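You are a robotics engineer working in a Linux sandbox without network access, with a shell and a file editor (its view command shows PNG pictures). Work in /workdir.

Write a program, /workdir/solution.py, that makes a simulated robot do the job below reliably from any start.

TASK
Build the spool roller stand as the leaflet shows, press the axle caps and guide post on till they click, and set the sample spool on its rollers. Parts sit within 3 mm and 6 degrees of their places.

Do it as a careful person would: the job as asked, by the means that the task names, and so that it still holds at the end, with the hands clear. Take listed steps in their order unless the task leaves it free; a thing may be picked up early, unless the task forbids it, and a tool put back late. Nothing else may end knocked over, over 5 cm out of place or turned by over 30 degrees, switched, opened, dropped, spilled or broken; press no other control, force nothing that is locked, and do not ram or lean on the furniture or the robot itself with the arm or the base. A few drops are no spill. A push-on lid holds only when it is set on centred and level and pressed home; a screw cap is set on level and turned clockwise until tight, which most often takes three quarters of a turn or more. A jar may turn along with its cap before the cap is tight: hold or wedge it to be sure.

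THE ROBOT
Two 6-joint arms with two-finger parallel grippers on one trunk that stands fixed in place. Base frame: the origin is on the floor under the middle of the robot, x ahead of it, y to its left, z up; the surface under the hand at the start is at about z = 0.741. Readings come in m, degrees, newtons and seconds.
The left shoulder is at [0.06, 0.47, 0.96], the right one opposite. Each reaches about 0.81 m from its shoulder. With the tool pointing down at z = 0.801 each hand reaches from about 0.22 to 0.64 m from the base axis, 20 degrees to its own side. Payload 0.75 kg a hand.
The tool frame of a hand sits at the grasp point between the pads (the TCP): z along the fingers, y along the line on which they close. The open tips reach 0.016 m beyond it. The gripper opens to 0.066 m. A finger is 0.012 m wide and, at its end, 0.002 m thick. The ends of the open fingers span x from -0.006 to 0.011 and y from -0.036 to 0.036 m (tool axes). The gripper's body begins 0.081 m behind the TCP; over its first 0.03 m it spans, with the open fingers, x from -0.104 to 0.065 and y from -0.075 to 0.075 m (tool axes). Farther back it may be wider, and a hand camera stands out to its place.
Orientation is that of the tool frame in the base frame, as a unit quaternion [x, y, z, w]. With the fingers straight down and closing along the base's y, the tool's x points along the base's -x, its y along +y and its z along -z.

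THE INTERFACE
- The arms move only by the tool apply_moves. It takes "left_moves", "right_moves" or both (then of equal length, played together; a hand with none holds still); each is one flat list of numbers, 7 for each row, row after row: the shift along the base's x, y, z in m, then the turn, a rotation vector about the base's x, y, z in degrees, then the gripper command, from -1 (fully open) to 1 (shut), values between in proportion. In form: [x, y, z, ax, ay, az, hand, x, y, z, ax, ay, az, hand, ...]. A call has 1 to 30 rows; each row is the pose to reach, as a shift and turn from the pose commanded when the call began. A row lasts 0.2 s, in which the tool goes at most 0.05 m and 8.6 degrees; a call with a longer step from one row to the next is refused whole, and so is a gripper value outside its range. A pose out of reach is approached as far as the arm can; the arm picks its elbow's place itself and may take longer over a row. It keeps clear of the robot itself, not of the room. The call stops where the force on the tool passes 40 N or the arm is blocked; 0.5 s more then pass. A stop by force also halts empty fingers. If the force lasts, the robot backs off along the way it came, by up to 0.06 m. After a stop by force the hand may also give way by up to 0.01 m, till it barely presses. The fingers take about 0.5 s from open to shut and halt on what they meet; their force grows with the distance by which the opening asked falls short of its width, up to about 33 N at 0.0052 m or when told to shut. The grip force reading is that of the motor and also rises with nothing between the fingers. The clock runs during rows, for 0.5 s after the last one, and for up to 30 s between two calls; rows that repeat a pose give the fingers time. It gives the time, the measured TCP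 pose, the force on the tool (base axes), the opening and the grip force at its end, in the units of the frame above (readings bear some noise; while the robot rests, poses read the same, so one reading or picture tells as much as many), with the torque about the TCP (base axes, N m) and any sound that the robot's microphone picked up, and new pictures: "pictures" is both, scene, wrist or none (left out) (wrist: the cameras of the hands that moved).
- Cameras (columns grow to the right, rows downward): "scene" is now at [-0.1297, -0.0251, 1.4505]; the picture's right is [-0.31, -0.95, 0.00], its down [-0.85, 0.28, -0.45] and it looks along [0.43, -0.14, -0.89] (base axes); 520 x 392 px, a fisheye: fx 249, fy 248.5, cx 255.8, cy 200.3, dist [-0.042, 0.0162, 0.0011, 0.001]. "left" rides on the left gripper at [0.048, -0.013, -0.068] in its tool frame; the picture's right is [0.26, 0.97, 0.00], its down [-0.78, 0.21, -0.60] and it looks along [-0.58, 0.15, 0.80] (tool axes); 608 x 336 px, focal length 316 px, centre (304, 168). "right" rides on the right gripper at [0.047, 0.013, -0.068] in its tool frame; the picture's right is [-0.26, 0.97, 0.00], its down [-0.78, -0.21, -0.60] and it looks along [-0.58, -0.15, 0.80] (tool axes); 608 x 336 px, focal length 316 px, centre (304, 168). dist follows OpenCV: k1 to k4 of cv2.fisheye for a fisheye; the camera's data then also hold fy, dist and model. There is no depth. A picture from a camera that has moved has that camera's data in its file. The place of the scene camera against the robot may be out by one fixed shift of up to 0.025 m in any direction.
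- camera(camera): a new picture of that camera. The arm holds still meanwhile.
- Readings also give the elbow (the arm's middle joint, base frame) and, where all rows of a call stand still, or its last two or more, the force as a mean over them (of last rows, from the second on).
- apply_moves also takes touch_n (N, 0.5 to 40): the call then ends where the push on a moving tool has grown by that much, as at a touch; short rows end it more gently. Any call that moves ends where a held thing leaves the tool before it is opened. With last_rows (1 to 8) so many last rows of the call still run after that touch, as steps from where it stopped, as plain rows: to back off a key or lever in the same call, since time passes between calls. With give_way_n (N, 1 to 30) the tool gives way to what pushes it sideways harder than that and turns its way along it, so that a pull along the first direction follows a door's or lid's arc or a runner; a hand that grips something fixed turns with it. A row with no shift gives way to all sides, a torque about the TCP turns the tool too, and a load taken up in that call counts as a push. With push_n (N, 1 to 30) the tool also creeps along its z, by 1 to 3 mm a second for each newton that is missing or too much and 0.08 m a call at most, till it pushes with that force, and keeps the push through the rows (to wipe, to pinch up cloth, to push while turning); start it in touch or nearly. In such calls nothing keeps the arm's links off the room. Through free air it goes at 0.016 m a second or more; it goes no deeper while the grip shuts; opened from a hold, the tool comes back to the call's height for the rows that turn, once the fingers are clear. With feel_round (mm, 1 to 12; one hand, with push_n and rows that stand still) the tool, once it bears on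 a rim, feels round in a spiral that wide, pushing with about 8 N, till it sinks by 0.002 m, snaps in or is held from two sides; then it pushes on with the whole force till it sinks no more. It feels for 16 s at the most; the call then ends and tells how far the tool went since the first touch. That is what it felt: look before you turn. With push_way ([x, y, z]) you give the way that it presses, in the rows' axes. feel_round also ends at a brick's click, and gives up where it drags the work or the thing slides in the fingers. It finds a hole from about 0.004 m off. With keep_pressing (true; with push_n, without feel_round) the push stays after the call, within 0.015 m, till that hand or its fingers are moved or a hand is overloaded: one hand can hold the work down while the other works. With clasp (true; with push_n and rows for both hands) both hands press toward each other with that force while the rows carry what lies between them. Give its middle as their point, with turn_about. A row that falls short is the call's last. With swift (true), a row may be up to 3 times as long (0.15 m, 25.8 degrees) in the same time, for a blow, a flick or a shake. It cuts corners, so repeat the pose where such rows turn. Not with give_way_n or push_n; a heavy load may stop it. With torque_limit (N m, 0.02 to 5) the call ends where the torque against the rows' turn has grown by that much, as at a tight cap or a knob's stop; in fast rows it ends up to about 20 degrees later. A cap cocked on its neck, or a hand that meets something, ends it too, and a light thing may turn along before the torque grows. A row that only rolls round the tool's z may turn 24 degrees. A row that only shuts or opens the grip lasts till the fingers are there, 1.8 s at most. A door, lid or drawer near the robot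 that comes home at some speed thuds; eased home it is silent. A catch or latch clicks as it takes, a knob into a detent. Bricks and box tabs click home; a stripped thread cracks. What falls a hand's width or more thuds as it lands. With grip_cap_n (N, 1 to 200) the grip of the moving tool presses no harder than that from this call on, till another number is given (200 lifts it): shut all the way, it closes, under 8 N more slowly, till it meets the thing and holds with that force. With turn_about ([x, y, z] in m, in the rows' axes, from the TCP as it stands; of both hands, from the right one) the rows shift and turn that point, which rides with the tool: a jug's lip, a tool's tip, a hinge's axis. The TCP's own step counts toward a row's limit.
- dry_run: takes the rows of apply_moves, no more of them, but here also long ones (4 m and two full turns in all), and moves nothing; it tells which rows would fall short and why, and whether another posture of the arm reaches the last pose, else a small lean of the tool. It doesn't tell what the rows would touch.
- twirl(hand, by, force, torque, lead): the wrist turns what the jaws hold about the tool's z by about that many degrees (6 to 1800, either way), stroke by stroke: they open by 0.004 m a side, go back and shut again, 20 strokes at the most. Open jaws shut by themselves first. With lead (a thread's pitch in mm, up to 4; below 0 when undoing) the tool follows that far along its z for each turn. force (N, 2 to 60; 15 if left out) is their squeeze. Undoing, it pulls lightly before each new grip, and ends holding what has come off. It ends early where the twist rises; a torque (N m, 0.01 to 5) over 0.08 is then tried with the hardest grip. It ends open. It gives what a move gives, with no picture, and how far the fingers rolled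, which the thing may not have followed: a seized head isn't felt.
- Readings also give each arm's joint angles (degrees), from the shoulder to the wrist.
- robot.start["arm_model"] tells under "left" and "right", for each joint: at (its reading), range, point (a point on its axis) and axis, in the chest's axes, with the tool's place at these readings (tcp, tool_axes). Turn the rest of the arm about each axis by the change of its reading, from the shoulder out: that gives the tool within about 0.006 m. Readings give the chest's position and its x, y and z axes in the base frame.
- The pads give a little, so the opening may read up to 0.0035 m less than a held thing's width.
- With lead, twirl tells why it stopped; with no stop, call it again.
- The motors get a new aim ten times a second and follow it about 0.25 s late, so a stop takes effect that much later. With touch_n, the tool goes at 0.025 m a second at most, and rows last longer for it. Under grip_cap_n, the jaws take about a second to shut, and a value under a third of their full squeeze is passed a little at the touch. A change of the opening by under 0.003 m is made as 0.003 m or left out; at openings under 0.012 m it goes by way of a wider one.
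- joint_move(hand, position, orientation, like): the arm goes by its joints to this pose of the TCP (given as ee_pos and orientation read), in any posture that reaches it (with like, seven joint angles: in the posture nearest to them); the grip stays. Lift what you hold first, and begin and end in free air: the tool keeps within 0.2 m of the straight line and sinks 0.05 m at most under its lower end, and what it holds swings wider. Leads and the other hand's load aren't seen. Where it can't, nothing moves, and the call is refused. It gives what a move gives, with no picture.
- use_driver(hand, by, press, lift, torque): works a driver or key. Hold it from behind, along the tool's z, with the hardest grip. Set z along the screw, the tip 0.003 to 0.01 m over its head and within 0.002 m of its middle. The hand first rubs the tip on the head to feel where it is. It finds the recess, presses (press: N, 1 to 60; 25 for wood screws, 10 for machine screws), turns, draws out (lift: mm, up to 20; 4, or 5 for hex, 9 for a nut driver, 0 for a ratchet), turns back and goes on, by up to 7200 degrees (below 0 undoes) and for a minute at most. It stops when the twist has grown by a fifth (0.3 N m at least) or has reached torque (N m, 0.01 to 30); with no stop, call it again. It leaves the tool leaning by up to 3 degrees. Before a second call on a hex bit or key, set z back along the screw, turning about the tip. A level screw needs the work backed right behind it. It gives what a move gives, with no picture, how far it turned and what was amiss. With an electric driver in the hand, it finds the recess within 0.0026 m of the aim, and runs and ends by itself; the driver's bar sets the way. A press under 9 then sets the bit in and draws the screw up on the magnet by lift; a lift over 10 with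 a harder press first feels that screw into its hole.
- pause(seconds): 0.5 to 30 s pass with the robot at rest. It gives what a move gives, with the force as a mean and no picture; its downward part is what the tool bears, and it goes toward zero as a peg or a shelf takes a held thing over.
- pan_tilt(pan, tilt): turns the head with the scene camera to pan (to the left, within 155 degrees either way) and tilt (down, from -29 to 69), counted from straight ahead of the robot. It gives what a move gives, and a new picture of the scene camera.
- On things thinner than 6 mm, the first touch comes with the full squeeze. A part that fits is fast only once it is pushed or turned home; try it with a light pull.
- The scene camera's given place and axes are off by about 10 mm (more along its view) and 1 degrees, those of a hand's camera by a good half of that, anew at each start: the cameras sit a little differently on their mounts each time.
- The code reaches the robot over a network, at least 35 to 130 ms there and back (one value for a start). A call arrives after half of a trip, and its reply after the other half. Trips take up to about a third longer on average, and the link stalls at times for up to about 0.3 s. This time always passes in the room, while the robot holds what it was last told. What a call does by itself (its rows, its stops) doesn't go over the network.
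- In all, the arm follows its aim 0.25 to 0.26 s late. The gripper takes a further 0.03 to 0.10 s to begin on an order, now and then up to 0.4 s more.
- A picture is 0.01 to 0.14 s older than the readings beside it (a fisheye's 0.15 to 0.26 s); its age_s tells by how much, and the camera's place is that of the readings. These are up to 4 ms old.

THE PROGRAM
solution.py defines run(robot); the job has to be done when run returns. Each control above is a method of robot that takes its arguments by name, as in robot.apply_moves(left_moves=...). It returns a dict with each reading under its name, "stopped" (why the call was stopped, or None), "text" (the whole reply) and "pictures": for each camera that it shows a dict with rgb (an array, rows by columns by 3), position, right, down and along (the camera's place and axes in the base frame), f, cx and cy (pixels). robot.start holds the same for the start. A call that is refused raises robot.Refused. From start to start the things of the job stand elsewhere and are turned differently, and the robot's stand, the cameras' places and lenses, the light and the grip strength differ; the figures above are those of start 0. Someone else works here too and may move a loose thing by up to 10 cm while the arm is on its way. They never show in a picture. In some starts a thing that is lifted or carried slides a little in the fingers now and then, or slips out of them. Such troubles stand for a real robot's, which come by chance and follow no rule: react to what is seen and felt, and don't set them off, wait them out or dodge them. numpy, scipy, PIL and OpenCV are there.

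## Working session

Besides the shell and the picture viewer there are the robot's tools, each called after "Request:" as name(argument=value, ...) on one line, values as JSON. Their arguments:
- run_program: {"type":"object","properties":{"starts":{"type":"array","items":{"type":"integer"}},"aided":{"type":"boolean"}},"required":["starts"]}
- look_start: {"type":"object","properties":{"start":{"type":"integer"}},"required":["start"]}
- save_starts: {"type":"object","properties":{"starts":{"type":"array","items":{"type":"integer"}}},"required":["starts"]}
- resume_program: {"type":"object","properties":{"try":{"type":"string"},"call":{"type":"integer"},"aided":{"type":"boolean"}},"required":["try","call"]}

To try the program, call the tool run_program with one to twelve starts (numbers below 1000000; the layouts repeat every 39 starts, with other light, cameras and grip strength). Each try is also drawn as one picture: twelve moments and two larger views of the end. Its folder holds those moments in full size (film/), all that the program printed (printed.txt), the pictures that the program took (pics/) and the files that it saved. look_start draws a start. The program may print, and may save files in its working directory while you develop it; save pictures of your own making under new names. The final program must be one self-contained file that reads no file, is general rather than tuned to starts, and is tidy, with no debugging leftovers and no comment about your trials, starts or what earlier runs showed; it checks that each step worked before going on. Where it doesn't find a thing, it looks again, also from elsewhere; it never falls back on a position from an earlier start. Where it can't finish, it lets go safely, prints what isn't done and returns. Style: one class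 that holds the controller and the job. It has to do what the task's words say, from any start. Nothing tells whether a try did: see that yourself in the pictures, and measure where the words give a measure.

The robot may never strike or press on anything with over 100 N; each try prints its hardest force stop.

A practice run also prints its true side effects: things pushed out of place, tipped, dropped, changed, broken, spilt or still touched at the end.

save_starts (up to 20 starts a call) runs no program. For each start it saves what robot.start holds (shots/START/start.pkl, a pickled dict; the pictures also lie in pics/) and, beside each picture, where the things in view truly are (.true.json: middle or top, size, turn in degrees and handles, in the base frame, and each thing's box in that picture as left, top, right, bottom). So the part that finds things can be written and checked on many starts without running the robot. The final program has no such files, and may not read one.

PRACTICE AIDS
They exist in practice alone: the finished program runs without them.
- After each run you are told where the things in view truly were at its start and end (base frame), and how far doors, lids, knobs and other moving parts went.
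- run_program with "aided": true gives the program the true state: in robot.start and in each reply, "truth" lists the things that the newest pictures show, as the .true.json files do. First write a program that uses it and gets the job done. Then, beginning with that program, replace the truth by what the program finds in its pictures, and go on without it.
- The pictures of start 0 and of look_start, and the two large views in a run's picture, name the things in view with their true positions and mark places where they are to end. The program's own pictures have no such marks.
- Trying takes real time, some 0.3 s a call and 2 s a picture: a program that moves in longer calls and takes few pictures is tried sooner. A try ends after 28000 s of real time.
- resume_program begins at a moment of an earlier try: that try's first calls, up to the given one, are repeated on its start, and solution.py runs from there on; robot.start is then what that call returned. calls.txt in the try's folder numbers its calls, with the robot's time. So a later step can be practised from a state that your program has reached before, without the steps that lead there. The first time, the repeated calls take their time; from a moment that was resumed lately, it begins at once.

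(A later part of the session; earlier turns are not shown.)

```bash
cd /workdir && cat src/50_vision.py
```

```text
# ---------------------------------------------------------------- seeing

HUES = {'yellow': (30, 64, 0.5), 'orange': (-8, 26, 0.5), 'purple': (255, 315, 0.35),
        'green': (68, 135, 0.4), 'blue': (195, 240, 0.35)}
TINTS = {'yellow': (0.5, 0.5, -1.1), 'orange': (1.0, -0.6, -0.5), 'purple': (0.9, -2.1, 1.1),
         'green': (-0.4, 1.1, -0.8), 'blue': (-1.6, 0.0, 1.5), 'black': (-0.15, -0.2, -0.15)}


def make_view(rgb, camera, focal, centre):
    """A pinhole picture, balanced so that the table is white, with the camera's pose."""
    rgb = rgb.astype(np.float32)
    sample = rgb[::4, ::4].reshape(-1, 3)
    greys = sample[np.ptp(sample, axis=1) <= 0.35 * sample.max(1)]
    white = greys[greys.sum(1) >= np.percentile(greys.sum(1), 70)].mean(0) if len(greys) else 255
    return Record(rgb=rgb / (white + 1), camera=camera, focal=focal, centre=np.array(centre),
                  hidden=np.zeros(rgb.shape[:2], bool), bodies=[])


def has_colour(rgb, colour):
    """Which pixels show one of the parts' colours."""
    hue, saturation, value = np.moveaxis(cv2.cvtColor(np.maximum(rgb, 0), cv2.COLOR_RGB2HSV), -1, 0)
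    if colour == 'black':
        return (value < 0.45) & (saturation * value < 0.08)
    low, high, least = HUES[colour]
    return ((hue - low) % 360 < high - low) & (saturation > least) & (saturation * value > 0.07)


def project(view, points):
    """Pixels and depths of points."""
    local = apply(inv(view.camera), points)
    return local[..., :2] / np.maximum(local[..., 2:], 2 * MM) * view.focal + view.centre, local[..., 2]


def backproject(view, pixel, height):
    """The point at a height that a pixel shows."""
    ray = view.camera[:3, :3] @ np.r_[(np.asarray(pixel) - view.centre) / view.focal, 1]
    return view.camera[:3, 3] + ray * (height - view.camera[2, 3]) / min(ray[2], -0.05)


def silhouette(view, shape, T, colour=None):
    """The pixels that a shape, or its solids of one colour, would cover."""
    mask = np.zeros(view.hidden.shape, np.uint8)
    for corners, paint in zip(shape.solids, shape.colours):
        pixels, depths = project(view, apply(T, corners))
        if colour in (None, paint) and depths.max() > 0:
            cv2.fillConvexPoly(mask, cv2.convexHull(np.round(pixels * 8).astype(np.int32)), 1, cv2.LINE_8, 3)
    return mask > 0


def grown(mask, pixels):
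    disc = cv2.getStructuringElement(cv2.MORPH_ELLIPSE, (2 * pixels + 1,) * 2)
    return cv2.dilate(mask.astype(np.uint8), disc) > 0


def unobstructed(view, points):
    """Which points lie in the picture with neither a finger nor another thing in front."""
    pixels, depths = project(view, points)
    free = (depths > 0.01) & (pixels > 3).all(1) & (pixels < np.array(view.hidden.shape[::-1]) - 4).all(1)
    free[free] = ~view.hidden[tuple(np.round(pixels[free, ::-1]).astype(int).T)]
    eye = view.camera[:3, 3]
    rays = unit(points - eye)
    for shape, T in view.bodies:
        near = free & (norm(np.cross(rays, T[:3, 3] - eye), axis=1) < shape.radius)
        if near.any():
            free[near] = cast(shape, apply(inv(T), eye), apply(inv(T), points[near])) > 0.99
    return free


def visible_edges(view, shape, T):
    """The edge points of a shape that a view should show, each with the outward direction in the picture."""
    eye = apply(inv(T), view.camera[:3, 3])
    sight = unit(eye - shape.points)
    one, other = (shape.faces * sight).sum(2)
    outline = one * other < 0
    crease = (one > 0.15) & (other > 0.15) & ((shape.faces[0] * shape.faces[1]).sum(1) < 0.85)
    index = np.flatnonzero(outline | crease)
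    index = index[unobstructed(view, apply(T, shape.points[index]))]
    index = index[cast(shape, eye, shape.points[index]) > 0.995]
    points = shape.points[index]
    outward = unit(np.cross(sight[index], shape.runs[index]))
    outward *= np.sign((outward * shape.faces[:, index].sum(0)).sum(1) + 1e-9)[:, None]
    pixel = outward * norm(points - eye, axis=1)[:, None] / view.focal
    outer = outline[index]
    for apart in 1, 3.5:
        outer[outer] = np.isinf(cast(shape, eye, (points + apart * pixel)[outer]))
    across = project(view, apply(T, points + 0.1 * MM * shape.runs[index]))[0] - project(view, apply(T, points))[0]
    across = unit(across[:, ::-1] * [1, -1])
    beside = project(view, apply(T, points + pixel))[0] - project(view, apply(T, points))[0]
    across *= np.sign((across * beside).sum(1))[:, None]
    return Record(points=points, across=across, outer=outer, paint=shape.paint[index])


def find_edges(view, edges, T, reach):
    """Where the picture shows each edge point, within so many pixels across it, and how much that counts."""
    pixels = project(view, apply(T, edges.points))[0]
    if not len(pixels):
        return pixels, np.zeros(0)
    offsets = np.arange(-reach - 2, reach + 2.1, 0.5)
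    grid = (pixels[:, None] + edges.across[:, None] * offsets[:, None]).astype(np.float32)
    lines = cv2.remap(view.rgb, grid[..., 0], grid[..., 1], cv2.INTER_CUBIC, borderMode=cv2.BORDER_REPLICATE)
    drops = lines[:, 2:-4] - lines[:, 4:-2]
    strength = np.abs(drops.mean(2))
    worth = np.where(edges.outer, 1.0, 0.3 * (reach < 3.5)) * (edges.paint != 'unseen')
    for colour in TINTS.keys() & set(edges.paint):
        own = (edges.paint == colour) & (edges.outer | (colour == 'blue'))
        if own.any():
            inside = has_colour(lines[own], colour)[:, :-6] | (colour == 'black')
            strength[own] = (drops[own] @ np.float32(TINTS[colour])) * inside
    strength *= cv2.remap(np.uint8(~view.hidden), grid[:, 3:-3, 0], grid[:, 3:-3, 1], cv2.INTER_NEAREST)
    before, here, after = strength[:, :-2], strength[:, 1:-1], strength[:, 2:]
    offsets = offsets[4:-4]
    peaks = here * (here >= before) * (here >= after)
    best = np.arange(len(peaks)), np.argmax(peaks * np.exp(-0.5 * (offsets / reach) ** 2), axis=1)
    between = (before - after)[best] / ((before - 2 * here + after)[best] - 1e-9)
    found = pixels + edges.across * (offsets[best[1]] + 0.25 * np.clip(between, -1, 1))[:, None]
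    return found, worth * (peaks[best] > 0.025)


def edge_equations(view, edges, T, found):
    """The misfit of edge points in pixels, and its change with a shift and turn of the shape."""
    points = apply(T, edges.points)
    pixels, depths = project(view, points)
    slope = np.c_[edges.across * view.focal, -(edges.across * (pixels - view.centre)).sum(1)] / depths[:, None]
    slope = slope @ view.camera[:3, :3].T
    return ((pixels - found) * edges.across).sum(1), np.c_[slope, np.cross(points - T[:3, 3], slope)]


def fit(sights, guess, prior, reaches=(12, 8, 5, 3, 2), start=None):
    """Fits one pose to (view, shape) pairs. The prior is the inverse covariance of the guess."""
    T = guess if start is None else start
    for reach in reaches:
        matches = []
        for view, shape in sights:
            edges = visible_edges(view, shape, T)
            matches.append((view, edges, *find_edges(view, edges, T, reach)))
        worth = np.concatenate([match[3] for match in matches])
        for _ in range(4):
            misfit, rows = map(np.concatenate, zip(*[edge_equations(v, e, T, found) for v, e, found, _ in matches]))
            weights = worth / (1 + (4 * misfit / reach) ** 2) / (reach / 2) ** 2
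            information = rows.T @ (rows * weights[:, None])
            T = moved(T, -np.linalg.solve(information + prior, rows.T @ (weights * misfit) + prior @ gap(guess, T)))
    counted = np.concatenate([edges.outer & (edges.paint != 'unseen') for _, edges, _, _ in matches])
    agreeing = (counted & (worth > 0) & (np.abs(misfit) < 1)).sum()
    return Record(pose=T, information=information, shown=counted.sum(), support=agreeing / max(counted.sum(), 1))


def certainty(*spreads):
    """An inverse covariance from three spreads in millimetres and three in degrees."""
    return np.diag(1 / (np.array(spreads) * np.repeat([MM, DEG], 3)) ** 2)


def search(view, shape, colour, poses, reach):
    """The pose, slid over the table by up to so many pixels, whose outline best covers its colour."""
    seen = ~view.hidden
    for other, T in view.bodies:
        seen &= ~silhouette(view, other, T, colour)
    height, width = seen.shape
    margin = reach + 8
    seen, painted = (np.pad(m, margin).astype(np.float32) for m in (seen, seen & has_colour(view.rgb, colour)))
    best = Record(overlap=0, pose=poses[0])
    for T in poses:
        mask = silhouette(view, shape, T, colour)
        x, y, w, h = cv2.boundingRect(mask.astype(np.uint8))
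        if w < 2:
            continue
        stamp = np.pad(mask[y:y + h, x:x + w], 8)
        window = np.s_[y:y + h + 2 * margin, x:x + w + 2 * margin]
        common, shown, around = (cv2.matchTemplate(image[window], template.astype(np.float32), cv2.TM_CCORR)
                                 for image, template in ((painted, stamp), (seen, stamp), (painted, grown(stamp, 8))))
        _, overlap, _, at = cv2.minMaxLoc(common / (0.8 * shown + 0.2 * stamp.sum() + around - common))
        if overlap > best.overlap:
            middle = backproject(view, project(view, T[:3, 3])[0] + at - reach, T[2, 3])
            best = Record(overlap=overlap, pose=pose(middle - T[:3, 3]) @ T)
    return best
```

```bash
cd /workdir && cat tools/dev.py tools/models_dev.py tools/lay.py; ls start0/pics; ls shots | head -50 | tr '\n' ' '
```

```text
import glob,pickle,json,sys,time
for f in sorted(glob.glob('/workdir/src/[0-9]*.py')): exec(compile(open(f).read(),f,'exec'))
np.set_printoptions(precision=2,suppress=True,linewidth=200)
U=np.repeat([MM,DEG],3)
def campose(p):
    T=np.eye(4); T[:3,:3]=Rotation.from_matrix(np.array([p['right'],p['down'],p['along']]).T).as_matrix(); T[:3,3]=p['position']; return T
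def pview(p,cam=None): return make_view(p['rgb'],campose(p) if cam is None else cam,p['f'],(p['cx']-.5,p['cy']-.5))
def draw(view,items,sc=2,size=None,rot=True):
    im=cv2.resize((np.clip(view.rgb[...,::-1]*.85,0,1)**.75*255).astype(np.uint8),None,fx=sc,fy=sc,interpolation=cv2.INTER_CUBIC); c=None
    for shape,T in items:
        e=visible_edges(view,shape,T); uv=project(view,apply(T,e.points))[0]
        if c is None and len(uv): c=(uv.max(0)+uv.min(0))/2
        for q,o,p in zip(uv,e.outer,e.paint): cv2.circle(im,tuple(np.round(((q+.5)*sc-.5)*8).astype(int)),6,(0,255,255) if p=='unseen' else (0,255,0) if o else (255,255,0),-1,cv2.LINE_AA,3)
    if size:
        if c is None: c=view.centre
        im=cv2.getRectSubPix(im,(size[0],size[1]),tuple(np.round(c*sc)+.5))
    return np.ascontiguousarray(im[::-1,::-1]) if rot else im
def mont(ims,cols,f='/workdir/v/a.png'):
    H=max(i.shape[0] for i in ims);W=max(i.shape[1] for i in ims)
    ims=[cv2.copyMakeBorder(i,0,H-i.shape[0],0,W-i.shape[1],0) for i in ims]
    while len(ims)%cols: ims.append(ims[0]*0)
    cv2.imwrite(f,np.vstack([np.hstack(ims[i:i+cols]) for i in range(0,len(ims),cols)]))
def point_shift(S,S2,P):
    """displacement of edge points P of S when its corners move to those of S2"""
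    A=[];B=[];o=0
    for V in S.solids:
        n=len(V)//2; r=np.arange(n); a=(r+1)%n; A+=[r+o,r+o,r+n+o]; B+=[r+n+o,a+o,a+n+o]; o+=2*n
    A=np.concatenate(A);B=np.concatenate(B); a=S.corners[A]; d=S.corners[B]-a
    t=np.clip(((P[:,None]-a)*d).sum(2)/((d*d).sum(1)+1e-15),0,1); k=norm(P[:,None]-a-t[...,None]*d,axis=2).argmin(1); t=t[np.arange(len(P)),k][:,None]
    return np.array([(c-S.corners)[A[k]]*(1-t)+(c-S.corners)[B[k]]*t for c in S2])
def fit_model(build,spacing,par,keys,obs,reaches,damp=1.,focal=False):
    """obs: records with view, T, guess, prior, arg, group (shared pose)"""
    def corners(p,a): return np.vstack([v for g in build(Record(**p),*a).values() for v in g])*MM
    groups={}
    for o in obs: groups.setdefault(getattr(o,'group',id(o)),[]).append(o)
    for R in reaches:
        cache={}; n=len(keys); H=np.eye(n)*damp; b=np.zeros(n); back=[]; res=[]
        for g in groups.values():
            J=[];r=[];w=[]
            for o in g:
                a=getattr(o,'arg',())
                if a not in cache: cache[a]=make_shape(spacing,**build(Record(**par),*a)),[corners({**par,k:par[k]+.01},a) for k in keys]
                S,S2=cache[a]; o.shape=S; e=visible_edges(o.view,S,o.T)
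                if not len(e.points): continue
                f,wo=find_edges(o.view,e,o.T,R); m,rows=edge_equations(o.view,e,o.T,f)
                J.append(np.c_[rows,np.einsum('kpi,pi->pk',point_shift(S,S2,e.points)@o.T[:3,:3].T,rows[:,:3])/.01]); r.append(m); w.append(wo/(1+(4*m/R)**2)/(R/2)**2); res+=list(abs(m[wo>0]))
                o.support=((abs(m)<1)&(wo>0)&e.outer).sum()/max(1,(e.outer&(e.paint!='unseen')).sum())
            if not J: continue
            J=np.vstack(J);r=np.concatenate(r);w=np.concatenate(w); A=J.T@(J*w[:,None]); c=J.T@(w*r); o=g[0]
            A[:6,:6]+=o.prior; c[:6]+=o.prior@gap(o.guess,o.T); Ai=inv(A[:6,:6])
            H+=A[6:,6:]-A[6:,:6]@Ai@A[:6,6:]; b+=c[6:]-A[6:,:6]@Ai@c[:6]; back.append((g,Ai,A[:6,6:],c[:6]))
        x=-np.linalg.solve(H,b)
        for k,d in zip(keys,x): par[k]+=d
        for g,Ai,A,c in back:
            T=moved(g[0].T,-Ai@(c+A@x))
            for o in g: o.T=T
    print('median',np.median(res).round(2),len(res),' '.join(f'{k}={par[k]:.2f}' for k in keys))
FP=dict(zt=16.,x0=-1.26,x1=8.73,t=1.56,y0=0.,yi=5.14,xa=-19.97,xb=19.07,yo=24.61,zk=-36.)
import functools
@functools.cache
def fingers(w):
    p=Record(**FP); B=[];Un=[]
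    for s in (1,-1):
        m=np.array([1,s,1]); o=[0,w/2,0]
        B.append((prism(2,p.zk,p.zt,rectangle(p.xa,p.xb,p.yi,p.yo),rectangle(p.x0,p.x1,p.y0,p.t))+o)*m)
        Un.append((prism(1,5.1,27,[(19,-36),(30,-51),(33,-60),(30,-70),(-31,-70),(-20,-36)])+o)*m)
    return make_shape(1.5,black=B,unseen=Un)
M0={'left':nudge([0.04795,-0.01266,-0.06807,-0.54426,-0.41895,1.26367]),'right':nudge([0.04762,0.01273,-0.06663,-0.44876,-0.58307,1.75989])}
BP=dict(t=5.,y1=-20.,y2=60.,px=36.,pl=16.25,wi=3.9,wo=6.9,wt=5.25,hc=22.,H=25.,nw=5.5,nh=17.9,eh=21.8,el=13.3,vz=8.,cx=17.,cw=3.,cl=14.,ch=17.,ce=11.,cv=5.5,sy=-67.,so=9.5,si=6.25,sc=7.45,sh=18.,sd=16.5,W=43.,L=80.,b0=.7)
def pocket(g):
    S=[]
    for a in (1,-1):
        for b in (1,-1): S.append(prism(1,a*g.nw,a*g.pl,[(b*g.wi,1),(b*g.wo,1),(b*g.wo,g.H),(b*g.wt,g.H),(b*g.wi,g.hc)]))
        S.append(box(a*g.wi,a*g.wo,-g.nw,g.nw,1,g.nh))
        S.append(prism(0,-g.wi,g.wi,[(0,1),(a*g.pl,1),(a*g.pl,g.eh),(a*g.el,g.eh),(0,g.vz)]))
    return S
def cradle(g): return [prism(0,-g.cw,g.cw,[(0,1),(a*g.cl,1),(a*g.cl,g.ch),(a*g.ce,g.ch),(0,g.cv)]) for a in (1,-1)]
def base(g):
    S=[box(-g.W,g.W,-g.L,g.L,g.b0,g.t)]
    for y in (g.y1,g.y2):
        for s in (1,-1): S+=[v+[s*g.px,y,0] for v in pocket(g)]+[v+[s*g.cx,y,0] for v in cradle(g)]
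    for s in (1,-1):
        w=[(s*g.si,1),(s*g.so,1),(s*g.so,g.sh),(s*g.sc,g.sh),(s*g.si,g.sd)]
        S+=[prism(a,-g.so,g.so,w)+[0,g.sy,0] for a in (0,1)]
    return dict(yellow=S)
def mount(h,replies):
    r=fit([(pview(r['pictures'][h],M0[h]),fingers(round(r[h+'_grip_width']*1000,1))) for r in replies],pose(),certainty(5,5,5,.6,.6,.6),(50,40,30,20,12,8,4,2,2))
    return inv(r.pose)@M0[h]
def hview(h,r,M):
    T=forward(h,read_joints(h,r)); v=pview(r['pictures'][h],T@M); v.hidden=grown(silhouette(v,fingers(round(r[h+'_grip_width']*1000,1)),T),3); return v
import json,glob,sys
def things(s):
    seen={}
    for f in glob.glob(f'/workdir/shots/{s}/pics/*.true.json'):
        for t in json.load(open(f))['things']:
            seen[(t['name'],tuple(t['centre']))]=t
    return sorted(seen.values(),key=lambda t:t['name'])
if __name__=='__main__':
    for s in map(int,sys.argv[1:]):
        print('---',s)
        for t in things(s):
            print(t['name'],t['centre'],t['size'],t['yaw'],t['tilt'],t['foot_top_z'],{k:v for k,v in t.items() if k not in('name','centre','size','yaw','tilt','foot_top_z','box')} or '')
000_left.json
000_left.png
000_right.json
000_right.png
000_scene.json
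000_scene.png
0 1 10 11 12 13 137 138 14 15 16 17 176 177 18 19 2 20 21 215 216 22 23 24 25 26 27 28 29 3 30 31 32 33 34 35 36 37 38 39 4 5 59 6 60 7 8 9 98 99 
```

```bash
cd /workdir && cat tools/fit_parts.py | head -70; cat tools/mini.py; python3 tools/lay.py 0; cat start0/pics/000_scene.json
```

```text
exec(open('/workdir/tools/dev.py').read()+open('/workdir/tools/models_dev.py').read())
V=pickle.load(open('/tmp/views.pkl','rb'))
def cyl(r,a,b,r2=None,n=24): return prism(0,a,b,polygon(r,n),polygon(r2 or r,n))
def ring(r0,r1,a,b,n=12):
    i,o=polygon(r0,n),polygon(r1,n); return [prism(0,a,b,[i[k-1],o[k-1],o[k],i[k]]) for k in range(n)]
def brack(g):
    S=[box(-g.W,g.W,-g.L,g.L,g.b0,g.t)];St=[];P=[]
    for y in (-105,-40):
        for s in (1,-1): S+=[v+[s*36,y,0] for v in pocket(g)]; St.append(cyl(g.br,-g.bw,g.bw)+[s*36,y,g.bz])
    for y in (30,100):
        P+=[v+[0,y,g.rz] for v in (cyl(12.5,-25,25),cyl(15,25,28),cyl(15,-28,-25))]
        for s in (1,-1): S+=[v+[s*g.cx,y,0] for v in cradle(g)]
    return dict(grey=S,steel=St,purple=P)
def axle(g): return dict(orange=[cyl(g.hr,g.h0,g.h1,n=6)],steel=[cyl(g.r,g.c,g.h0,n=16),cyl(g.rt,g.tip,g.c,g.r,n=16)])
def arack(g):
    S=[box(-g.W,g.W,-g.L,g.L,g.b0,g.t)]
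    for y in (-108,-55):
        for x in (g.xa,g.xb): S+=[v+[x,y,0] for v in cradle(g)]
    A=axle(Record(**Mo['axle'][2]))
    return dict(grey=S,unseen=[cyl(70,-22.5,22.5)+[0,53.3,74]],**{k:[v+[g.ax,y,g.az] for v in A[k] for y in (-108,-55)] for k in A})
Mo=dict(
 brack=('bearing rack',brack,dict(W=75.,L=130.,b0=.5,t=4.,pl=16.2,wi=3.9,wo=6.85,wt=5.25,hc=17.5,H=21.,nw=5.5,nh=13.7,eh=17.7,el=13.25,vz=4.5,cx=17.,cw=3.,cl=14.,ch=15.,ce=11.,cv=4.5,br=11.,bw=3.5,bz=20.,rz=22.),0,0),
 roller=('flanged roller',lambda g:dict(purple=[cyl(g.r,-g.a,g.a),cyl(g.R,g.a,g.b),cyl(g.R,-g.b,-g.a)]),dict(r=12.5,R=15.,a=25.,b=28.),90,1),
 cap=('black axle cap',lambda g:dict(black=[cyl(g.r,-g.a,g.a,n=6),cyl(g.r,g.a,g.b,g.r2,6),cyl(g.r,-g.a,-g.b,g.r2,6)]),dict(r=9.8,a=6.,b=7.,r2=8.7),0,1),
 post=('filament guide post',lambda g:dict(orange=[box(-g.a,g.a,-g.b,g.b,g.z0,g.zc),prism(1,-g.c,g.c,polygon(g.r))+[0,0,g.zc]]),dict(a=6.,b=6.,c=6.01,z0=-33.5,zc=23.5,r=10.),0,1),
 axle=('steel axle',axle,dict(hr=9.8,h0=42.,h1=56.,r=3.9,c=-54.,rt=2.,tip=-56.),-88.2,1),
 arack=('axle rack',arack,dict(W=75.,L=125.,b0=.5,t=4.,xa=-30.,xb=30.,cw=3.,cl=9.5,ch=19.,ce=6.5,cv=12.5,ax=3.,az=18.),0,0),
 spool=('small sample spool',lambda g:dict(black=[cyl(g.R,g.a,g.b,n=48),cyl(g.R,-g.b,-g.a,n=48)],green=[cyl(g.r,-g.a,g.a,n=48)]),dict(R=70.,r=62.,a=20.,b=22.5),-90,1))
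ims=[]
for k in sys.argv[1:]:
    name,build,par,dy,mid=Mo[k]; S=make_shape(2,**build(Record(**par))); obs=[]
    for v,tr in V:
        for t in tr:
            if t['name']!=name: continue
            T=pose([*t['centre'][:2],t['centre'][2] if mid else t['foot_top_z'][0]],Z*(t['yaw']+dy)*DEG)
            if unobstructed(v,apply(T,S.points)).mean()<(.4 if 'rack' in k or k=='spool' else .9): continue
            pr=certainty(2,2,1,.5,.5,1.5); f=fit([(v,S)],T,pr,(6,4,3))
            if f.support>.5: obs.append(Record(view=v,T=f.pose,guess=T,prior=pr,d=norm(T[:3,3]-v.camera[:3,3])))
    obs.sort(key=lambda o:o.d); obs=obs[:24]
    print(k,len(obs),end=' '); fit_model(build,2 if 'rack' in k else 1,par,list(par),obs,(3,3,2,2,2,1.5,1.5),3)
    E=np.array([twist(inv(o.guess)@o.T)/U for o in obs]); print('  ',E.mean(0),E.std(0))
    ims+=[draw(o.view,[(o.shape,o.T)],2 if 'rack' in k or k=='spool' else 3,(600,450)) for o in obs[:2 if 'rack' in k else 1]]
mont(ims,3)
import pickle
np.set_printoptions(precision=2,suppress=True,linewidth=200)
DOWN=pose(turn=Y*np.pi)
class Mini:
    def __init__(s,robot):
        s.r=robot; s.last=robot.start; s.log=[]; s.g={h:-1 for h in HANDS}; s.cmd={}
        for h in HANDS: s.sync(h,forward(h,read_joints(h,s.last)))
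    def sync(s,h,T):
        s.last=s.r.joint_move(hand=h,position=T[:3,3].tolist(),orientation=Rotation.from_matrix(T[:3,:3]).as_quat().tolist(),like=s.last[h+'_joint angles']); s.cmd[h]=inverse(h,T)
    def send(s,paths,tag=None,**kw):
        n=max(len(p) for p in paths.values())
        for a in range(0,n,30):
            mv={}
            for h,p in paths.items():
                p=(list(p)+[p[-1]]*n)[:n][a:a+30]; T0=forward(h,s.cmd[h])
                mv[h+'_moves']=[float(x) for q in p for x in [*(gap(T0,forward(h,q))/[1,1,1,DEG,DEG,DEG]),s.g[h]]]; s.cmd[h]=p[-1]
            s.last=s.r.apply_moves(**mv,**kw)
            if s.last['stopped'] or 'out of reach' in s.last['text']:
                print('STOP',tag,s.last['stopped'],[l for l in s.last['text'].split('\n') if 'reach' in l],{h:s.cmd[h]/DEG for h in paths})
                for h in paths: s.cmd[h]=read_joints(h,s.last)
                tag='bad'; break
        s.log.append((tag,dict(s.cmd),s.last))
    def line(s,h,q):
        n=1
        while True:
            qs=np.linspace(s.cmd[h],q,n+1); Ts=[forward(h,x) for x in qs]; G=np.array([gap(a,b) for a,b in zip(Ts,Ts[1:])])
            if norm(G[:,:3],axis=1).max()<.04 and norm(G[:,3:],axis=1).max()<8*DEG: return list(qs[1:])
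            n+=1
    def go(s,tag=None,**T): s.send({h:s.line(h,inverse(h,t))+[inverse(h,t)] for h,t in T.items()},tag)
    def snap(s,cam,tag): s.log.append((tag,cam,{**s.last,**s.r.camera(camera=cam)}))
    def save(s): pickle.dump(s.log,open('log.pkl','wb'))
def campose(p):
    T=np.eye(4); T[:3,:3]=Rotation.from_matrix(np.array([p['right'],p['down'],p['along']]).T).as_matrix(); T[:3,3]=p['position']; return T
def lookat(c,target,roll):
    z=unit(np.array(target)-c); x=unit(np.cross([np.cos(roll),np.sin(roll),0],z)); T=np.eye(4); T[:3]=np.c_[x,np.cross(z,x),z,c]; return T
--- 0
axle rack [0.458, -0.217, 0.75] [0.15, 0.25, 0.019] -92.0 0 [0.741, 0.76] 
bearing rack [0.495, 0.204, 0.752] [0.15, 0.26, 0.021] -85.0 0 [0.741, 0.762] 
black axle cap [0.423, 0.355, 0.75] [0.017, 0.02, 0.014] 75.0 90 [0.741, 0.758] 
blue bearing [0.387, 0.23, 0.761] [0.022, 0.022, 0.007] -175.0 90 [0.75, 0.772] 
blue bearing [0.394, 0.158, 0.761] [0.022, 0.022, 0.007] -175.0 90 [0.75, 0.772] 
blue bearing [0.452, 0.236, 0.761] [0.022, 0.022, 0.007] -175.0 90 [0.75, 0.772] 
blue bearing [0.458, 0.164, 0.761] [0.022, 0.022, 0.007] -175.0 90 [0.75, 0.772] 
filament guide post [0.327, 0.022, 0.775] [0.02, 0.012, 0.067] -114.0 0 [0.741, 0.808] 
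flanged roller [0.525, 0.207, 0.763] [0.03, 0.03, 0.056] -175.0 90 [0.748, 0.778] 
flanged roller [0.594, 0.213, 0.763] [0.03, 0.03, 0.056] -175.0 90 [0.748, 0.778] 
planet gear [0.514, -0.374, 0.754] [0.041, 0.041, 0.025] -84.0 0 [0.741, 0.766] 
ring gear [0.411, -0.477, 0.753] [0.141, 0.143, 0.024] -91.0 0 [0.741, 0.765] 
roller stand base [0.49, -0.024, 0.754] [0.086, 0.16, 0.025] 17.0 0 [0.741, 0.766] 
small sample spool [0.511, -0.218, 0.815] [0.14, 0.14, 0.045] -2.0 90 [0.743, 0.887] 
steel axle [0.35, -0.217, 0.759] [0.017, 0.02, 0.112] -3.0 90 [0.75, 0.768] 
steel axle [0.403, -0.218, 0.759] [0.017, 0.02, 0.112] -3.0 90 [0.75, 0.768] 
{"position": [-0.1297, -0.0251, 1.4505], "right": [-0.3092, -0.951, 0.0], "down": [-0.8474, 0.2755, -0.4538], "along": [0.4316, -0.1403, -0.8911], "f": 249.0, "cx": 255.8, "cy": 200.3, "fy": 248.5, "dist": [-0.042, 0.0162, 0.0011, 0.001], "model": "fisheye", "age_s": 0.164}
```

View /workdir/start0/pics/000_scene.png

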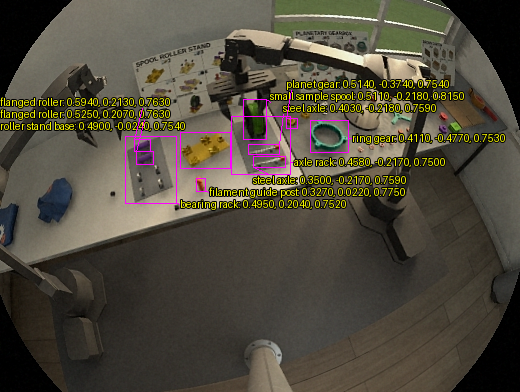

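```bash
cd /workdir && cat tools/lay2.py; ls -la v | tail -20; cat tools/e4.py
```

```text
import sys; sys.path.insert(0,'tools')
from lay import things
for s in map(int,sys.argv[1:]):
    T=things(s)
    o=f'{s:3d} '
    for n,k in (('roller stand base','B'),('bearing rack','BR'),('axle rack','AR'),('filament guide post','P'),('black axle cap','C')):
        for t in T:
            if t['name']==n: o+=f"{k}({t['centre'][0]:.2f},{t['centre'][1]:+.2f},{t['yaw']:4.0f}) "
    print(o, [t['foot_top_z'][0] for t in T if t['name']=='roller stand base'])
total 1640
drwxr-xr-x 2 agent agent    4096 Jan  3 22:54 .
drwxr-xr-x 9 agent agent    4096 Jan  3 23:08 ..
-rw-r--r-- 1 agent agent  115007 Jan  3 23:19 a.png
-rw-r--r-- 1 agent agent 1551385 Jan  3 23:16 b.png
def run(robot):
    m=Mini(robot); rng=np.random.default_rng(1)
    M={h:inv(forward(h,read_joints(h,robot.start)))@campose(robot.start['pictures'][h]) for h in HANDS}
    park={h:pose([.33,.42*np.sign(SHOULDER[h][1]),1.0])@DOWN for h in HANDS}
    m.go(**park); r=robot.pan_tilt(pan=0,tilt=50); m.log.append(('scene','scene',r))
    tr=r['truth']; tr=tr['things'] if isinstance(tr,dict) else tr
    b=[t for t in tr if t['name']=='roller stand base'][0]; c=np.array(b['centre']); m.log.append(('truth',None,tr)); z0=b['foot_top_z'][0]
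    for h in HANDS:
        V=[]
        for k in range(4000):
            d=unit(np.r_[rng.uniform(-.8,.8,2),1]); T=lookat(c+d*rng.uniform(.2,.32),c+[*rng.uniform(-.02,.02,2),0],rng.uniform(-2,2))@inv(M[h]); q=inverse(h,T)
            if leeway(q)>2*DEG and T[2,3]>z0+(.17 if h=='right' else .11) and T[2,2]<-.6 and abs(q[3])<1.2: V.append(q)
            if len(V)==16: break
        for q in sorted(V,key=lambda q:q[5]):
            m.send({h:m.line(h,q)+[q,q]}); m.snap(h,'cal')
        m.go(**{h:park[h]})
    m.go(left=pose([.5,.42,z0+.06])@pose(turn=Y*.5)@DOWN)
    for g in (-1,-.4,.2,.5,.78,1):
        m.g['left']=g; m.send({'left':[m.cmd['left']]*4}); m.snap('left','open')
    h='left'; T=pose([.42,.42,z0+.04])@DOWN; m.go(left=T); m.go(left=pose(-Z*.02)@T); q=read_joints(h,m.last)
    K=np.array([.75,4.5,4,1.4,1.85,.18])/DEG; q0=q+jacobian(h,q).T@[0,0,-22,0,0,0]/K-np.array([0,.6,.4,0,0,0])*DEG
    m.send({h:[q0]*4},'press')
    for a in (1,2,3,4,2,0,-2,-4,0): m.send({h:[q0+np.eye(6)[0]*a*DEG]*5},'press')
    for F in (4,8,0,-4,-8,0): m.send({h:[q0+jacobian(h,q).T@[F,0,0,0,0,0]/K]*5},'press')
    m.go(left=pose(Z*.02)@T); m.g[h]=-1; m.go(left=park[h]); m.sync(h,park[h])
    for roll in (0,50,90):
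        T=pose([.42,.10,.97])@pose(turn=X*70*DEG)@DOWN@pose(turn=Z*roll*DEG); m.go(right=T)
        c=apply(T,[0,0,-.03]); m.go(left=lookat(c+[0,.05,.17],c,0)@inv(M[h])); m.snap(h,'other')
    m.save()
```

```bash
cd /workdir && python3 tools/lay2.py $(seq 0 38) | cut -c1-150; python3 -c "
import cv2; im=cv2.imread('v/a.png'); print(im.shape)"
```

```text
  0 B(0.49,-0.02,  17) BR(0.49,+0.20, -85) AR(0.46,-0.22, -92) P(0.33,+0.02,-114) C(0.42,+0.35,  75)  [0.741]
  1 B(0.41,+0.03, -45) BR(0.53,+0.26,-116) AR(0.48,-0.20, -99) P(0.29,-0.08,-101) C(0.34,+0.33,  60) C(0.34,+0.24,  88)  [0.749]
  2 B(0.33,-0.00,  -2) BR(0.49,+0.20,-112) AR(0.50,-0.22, -79) P(0.31,-0.15, -55)  [0.749]
  3 B(0.46,-0.03, 111) BR(0.52,+0.20, -84) AR(0.53,-0.25,-102) P(0.31,-0.14,-121) C(0.39,+0.08, 119)  [0.746]
  4 B(0.41,+0.01,  90) BR(0.44,+0.17, -91) AR(0.50,-0.19,-103) P(0.30,-0.16,-100)  [0.738]
  5 B(0.51,+0.06, -34) BR(0.55,+0.25, -84) AR(0.62,-0.15, -92) P(0.44,-0.17, -58) C(0.37,+0.28,  91) C(0.37,+0.22,  69)  [0.732]
  6 B(0.43,+0.02,  69) BR(0.57,+0.21, -70) AR(0.57,-0.23,-104) P(0.39,-0.13, -72) C(0.37,+0.30,  88) C(0.36,+0.21, 125)  [0.738]
  7 B(0.57,-0.02,  13) BR(0.47,+0.16, -89) AR(0.53,-0.27, -90) P(0.34,-0.24,-113)  [0.741]
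  8 B(0.38,-0.08, 151) BR(0.43,+0.14, -96) AR(0.47,-0.27, -86) P(0.31,-0.25, -52) C(0.29,+0.27,  79)  [0.74]
  9 B(0.49,-0.16, 152) BR(0.53,+0.08, -91) AR(0.51,-0.38, -89) P(0.39,-0.16, -60) C(0.37,+0.09, 122) C(0.39,-0.03, 109)  [0.75]
 10 B(0.36,-0.07,  41) BR(0.53,+0.18,-112) AR(0.45,-0.28, -91) P(0.26,-0.17, -84)  [0.734]
 11 B(0.37,-0.08, -19) BR(0.44,+0.14, -77) AR(0.46,-0.29, -96) P(0.27,-0.15, -59)  [0.74]
 12 B(0.44,-0.05,-107) BR(0.52,+0.21, -70) AR(0.50,-0.25, -94) P(0.28,-0.07,-107)  [0.744]
 13 B(0.46,-0.06,-161) BR(0.51,+0.15, -92) AR(0.54,-0.26, -91) P(0.29,-0.16, -81)  [0.748]
 14 B(0.61,+0.11,  99) BR(0.52,+0.31, -70) AR(0.56,-0.14, -75) P(0.36,+0.07, -99) C(0.43,+0.15,  84)  [0.745]
 15 B(0.47,-0.05, 174) BR(0.48,+0.16, -95) AR(0.46,-0.25, -97) P(0.29,-0.11, -57) C(0.30,+0.10,  94) C(0.36,+0.02,  63)  [0.744]
 16 B(0.42,+0.09, 145) BR(0.53,+0.30, -80) AR(0.50,-0.14, -86) P(0.32,-0.03, -75) C(0.36,+0.28, 121)  [0.732]
 17 B(0.54,+0.14, -63) BR(0.53,+0.33, -99) AR(0.57,-0.14, -90) P(0.37,-0.08, -57) C(0.36,+0.30,  95) C(0.33,+0.25,  72)  [0.733]
 18 B(0.52,-0.11, -24) BR(0.55,+0.11, -94) AR(0.52,-0.36, -99) P(0.39,-0.22, -89) C(0.39,+0.18,  88) C(0.38,+0.11,  69)  [0.743]
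 19 B(0.56,+0.02,  54) BR(0.54,+0.23, -94) AR(0.51,-0.16, -94) P(0.28,-0.07,-105) C(0.34,+0.07,  75)  [0.75]
 20 B(0.47,-0.41, -84) BR(0.61,-0.20,-119) AR(0.30,-0.51,-138) P(0.31,-0.29,-149) C(0.48,-0.06,  63) C(0.39,-0.17,  24)  [0.731]
 21 B(0.40,+0.23,-166) BR(0.35,+0.44, -48) AR(0.57,+0.12, -55) P(0.36,+0.10, -40)  [0.736]
 22 B(0.48,-0.09,  16) BR(0.51,+0.14, -95) AR(0.50,-0.33, -93) P(0.32,-0.27,-120)  [0.745]
 23 B(0.53,-0.01,  12) BR(0.57,+0.23, -72) AR(0.54,-0.24, -92) P(0.35,-0.04, -90) C(0.39,+0.31, 100) C(0.34,+0.09,  52)  [0.747]
 24 B(0.44,-0.02,  77) BR(0.50,+0.17, -99) AR(0.47,-0.26, -94) P(0.39,-0.11, -63) C(0.35,+0.29,  88)  [0.744]
 25 B(0.52,-0.01,  83) BR(0.53,+0.15, -97) AR(0.52,-0.21, -97) P(0.28,-0.16, -86) C(0.34,+0.18,  98) C(0.41,+0.03,  82)  [0.738]
 26 B(0.41,-0.07,  39) BR(0.56,+0.15, -79) AR(0.54,-0.31,-109) P(0.35,-0.26,-100) C(0.35,+0.14,  71) C(0.35,+0.07,  59)  [0.731]
 27 B(0.49,+0.09, 169) BR(0.44,+0.29, -77) AR(0.55,-0.18, -84) P(0.35,-0.07,-119)  [0.737]
 28 B(0.46,-0.05,  46) BR(0.52,+0.16,-103) AR(0.49,-0.27,-112) P(0.31,-0.16, -94) C(0.35,+0.20,  78) C(0.32,+0.14,  51)  [0.733]
 29 B(0.39,+0.10,  90) BR(0.53,+0.33, -97) AR(0.60,-0.12, -73) P(0.42,-0.05,-109)  [0.736]
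 30 B(0.51,+0.02,-151) BR(0.44,+0.22, -77) AR(0.49,-0.20, -87) P(0.31,-0.09,-126)  [0.741]
 31 B(0.55,-0.08,  93) BR(0.48,+0.16, -93) AR(0.46,-0.24, -87) P(0.27,-0.22, -79)  [0.744]
 32 B(0.53,-0.03, 175) BR(0.53,+0.17,-105) AR(0.47,-0.21, -92) P(0.30,-0.18,-126) C(0.36,+0.26,  95) C(0.33,+0.12,  49)  [0.74]
 33 B(0.41,+0.06,  53) BR(0.55,+0.28, -94) AR(0.54,-0.18, -84) P(0.49,-0.06, -53) C(0.36,+0.19, 119)  [0.741]
 34 B(0.56,-0.07, -38) BR(0.53,+0.18, -93) AR(0.51,-0.31, -94) P(0.38,-0.19, -61) C(0.37,+0.07, 110) C(0.33,+0.10,  93)  [0.734]
 35 B(0.46,+0.03, 153) BR(0.51,+0.27, -71) AR(0.50,-0.20, -92) P(0.29,-0.09,-118) C(0.29,+0.33,  83) C(0.31,+0.19, 101)  [0.747]
 36 B(0.57,+0.00,-178) BR(0.55,+0.23, -74) AR(0.49,-0.23, -90) P(0.38,-0.07, -68)  [0.749]
 37 B(0.45,+0.01,-141) BR(0.46,+0.25, -93) AR(0.43,-0.20, -85) P(0.30,+0.01,-115)  [0.742]
 38 B(0.47,+0.01,  49) BR(0.49,+0.27, -65) AR(0.52,-0.20, -90) P(0.31,-0.09,-111)  [0.734]
(950, 1840, 3)
```

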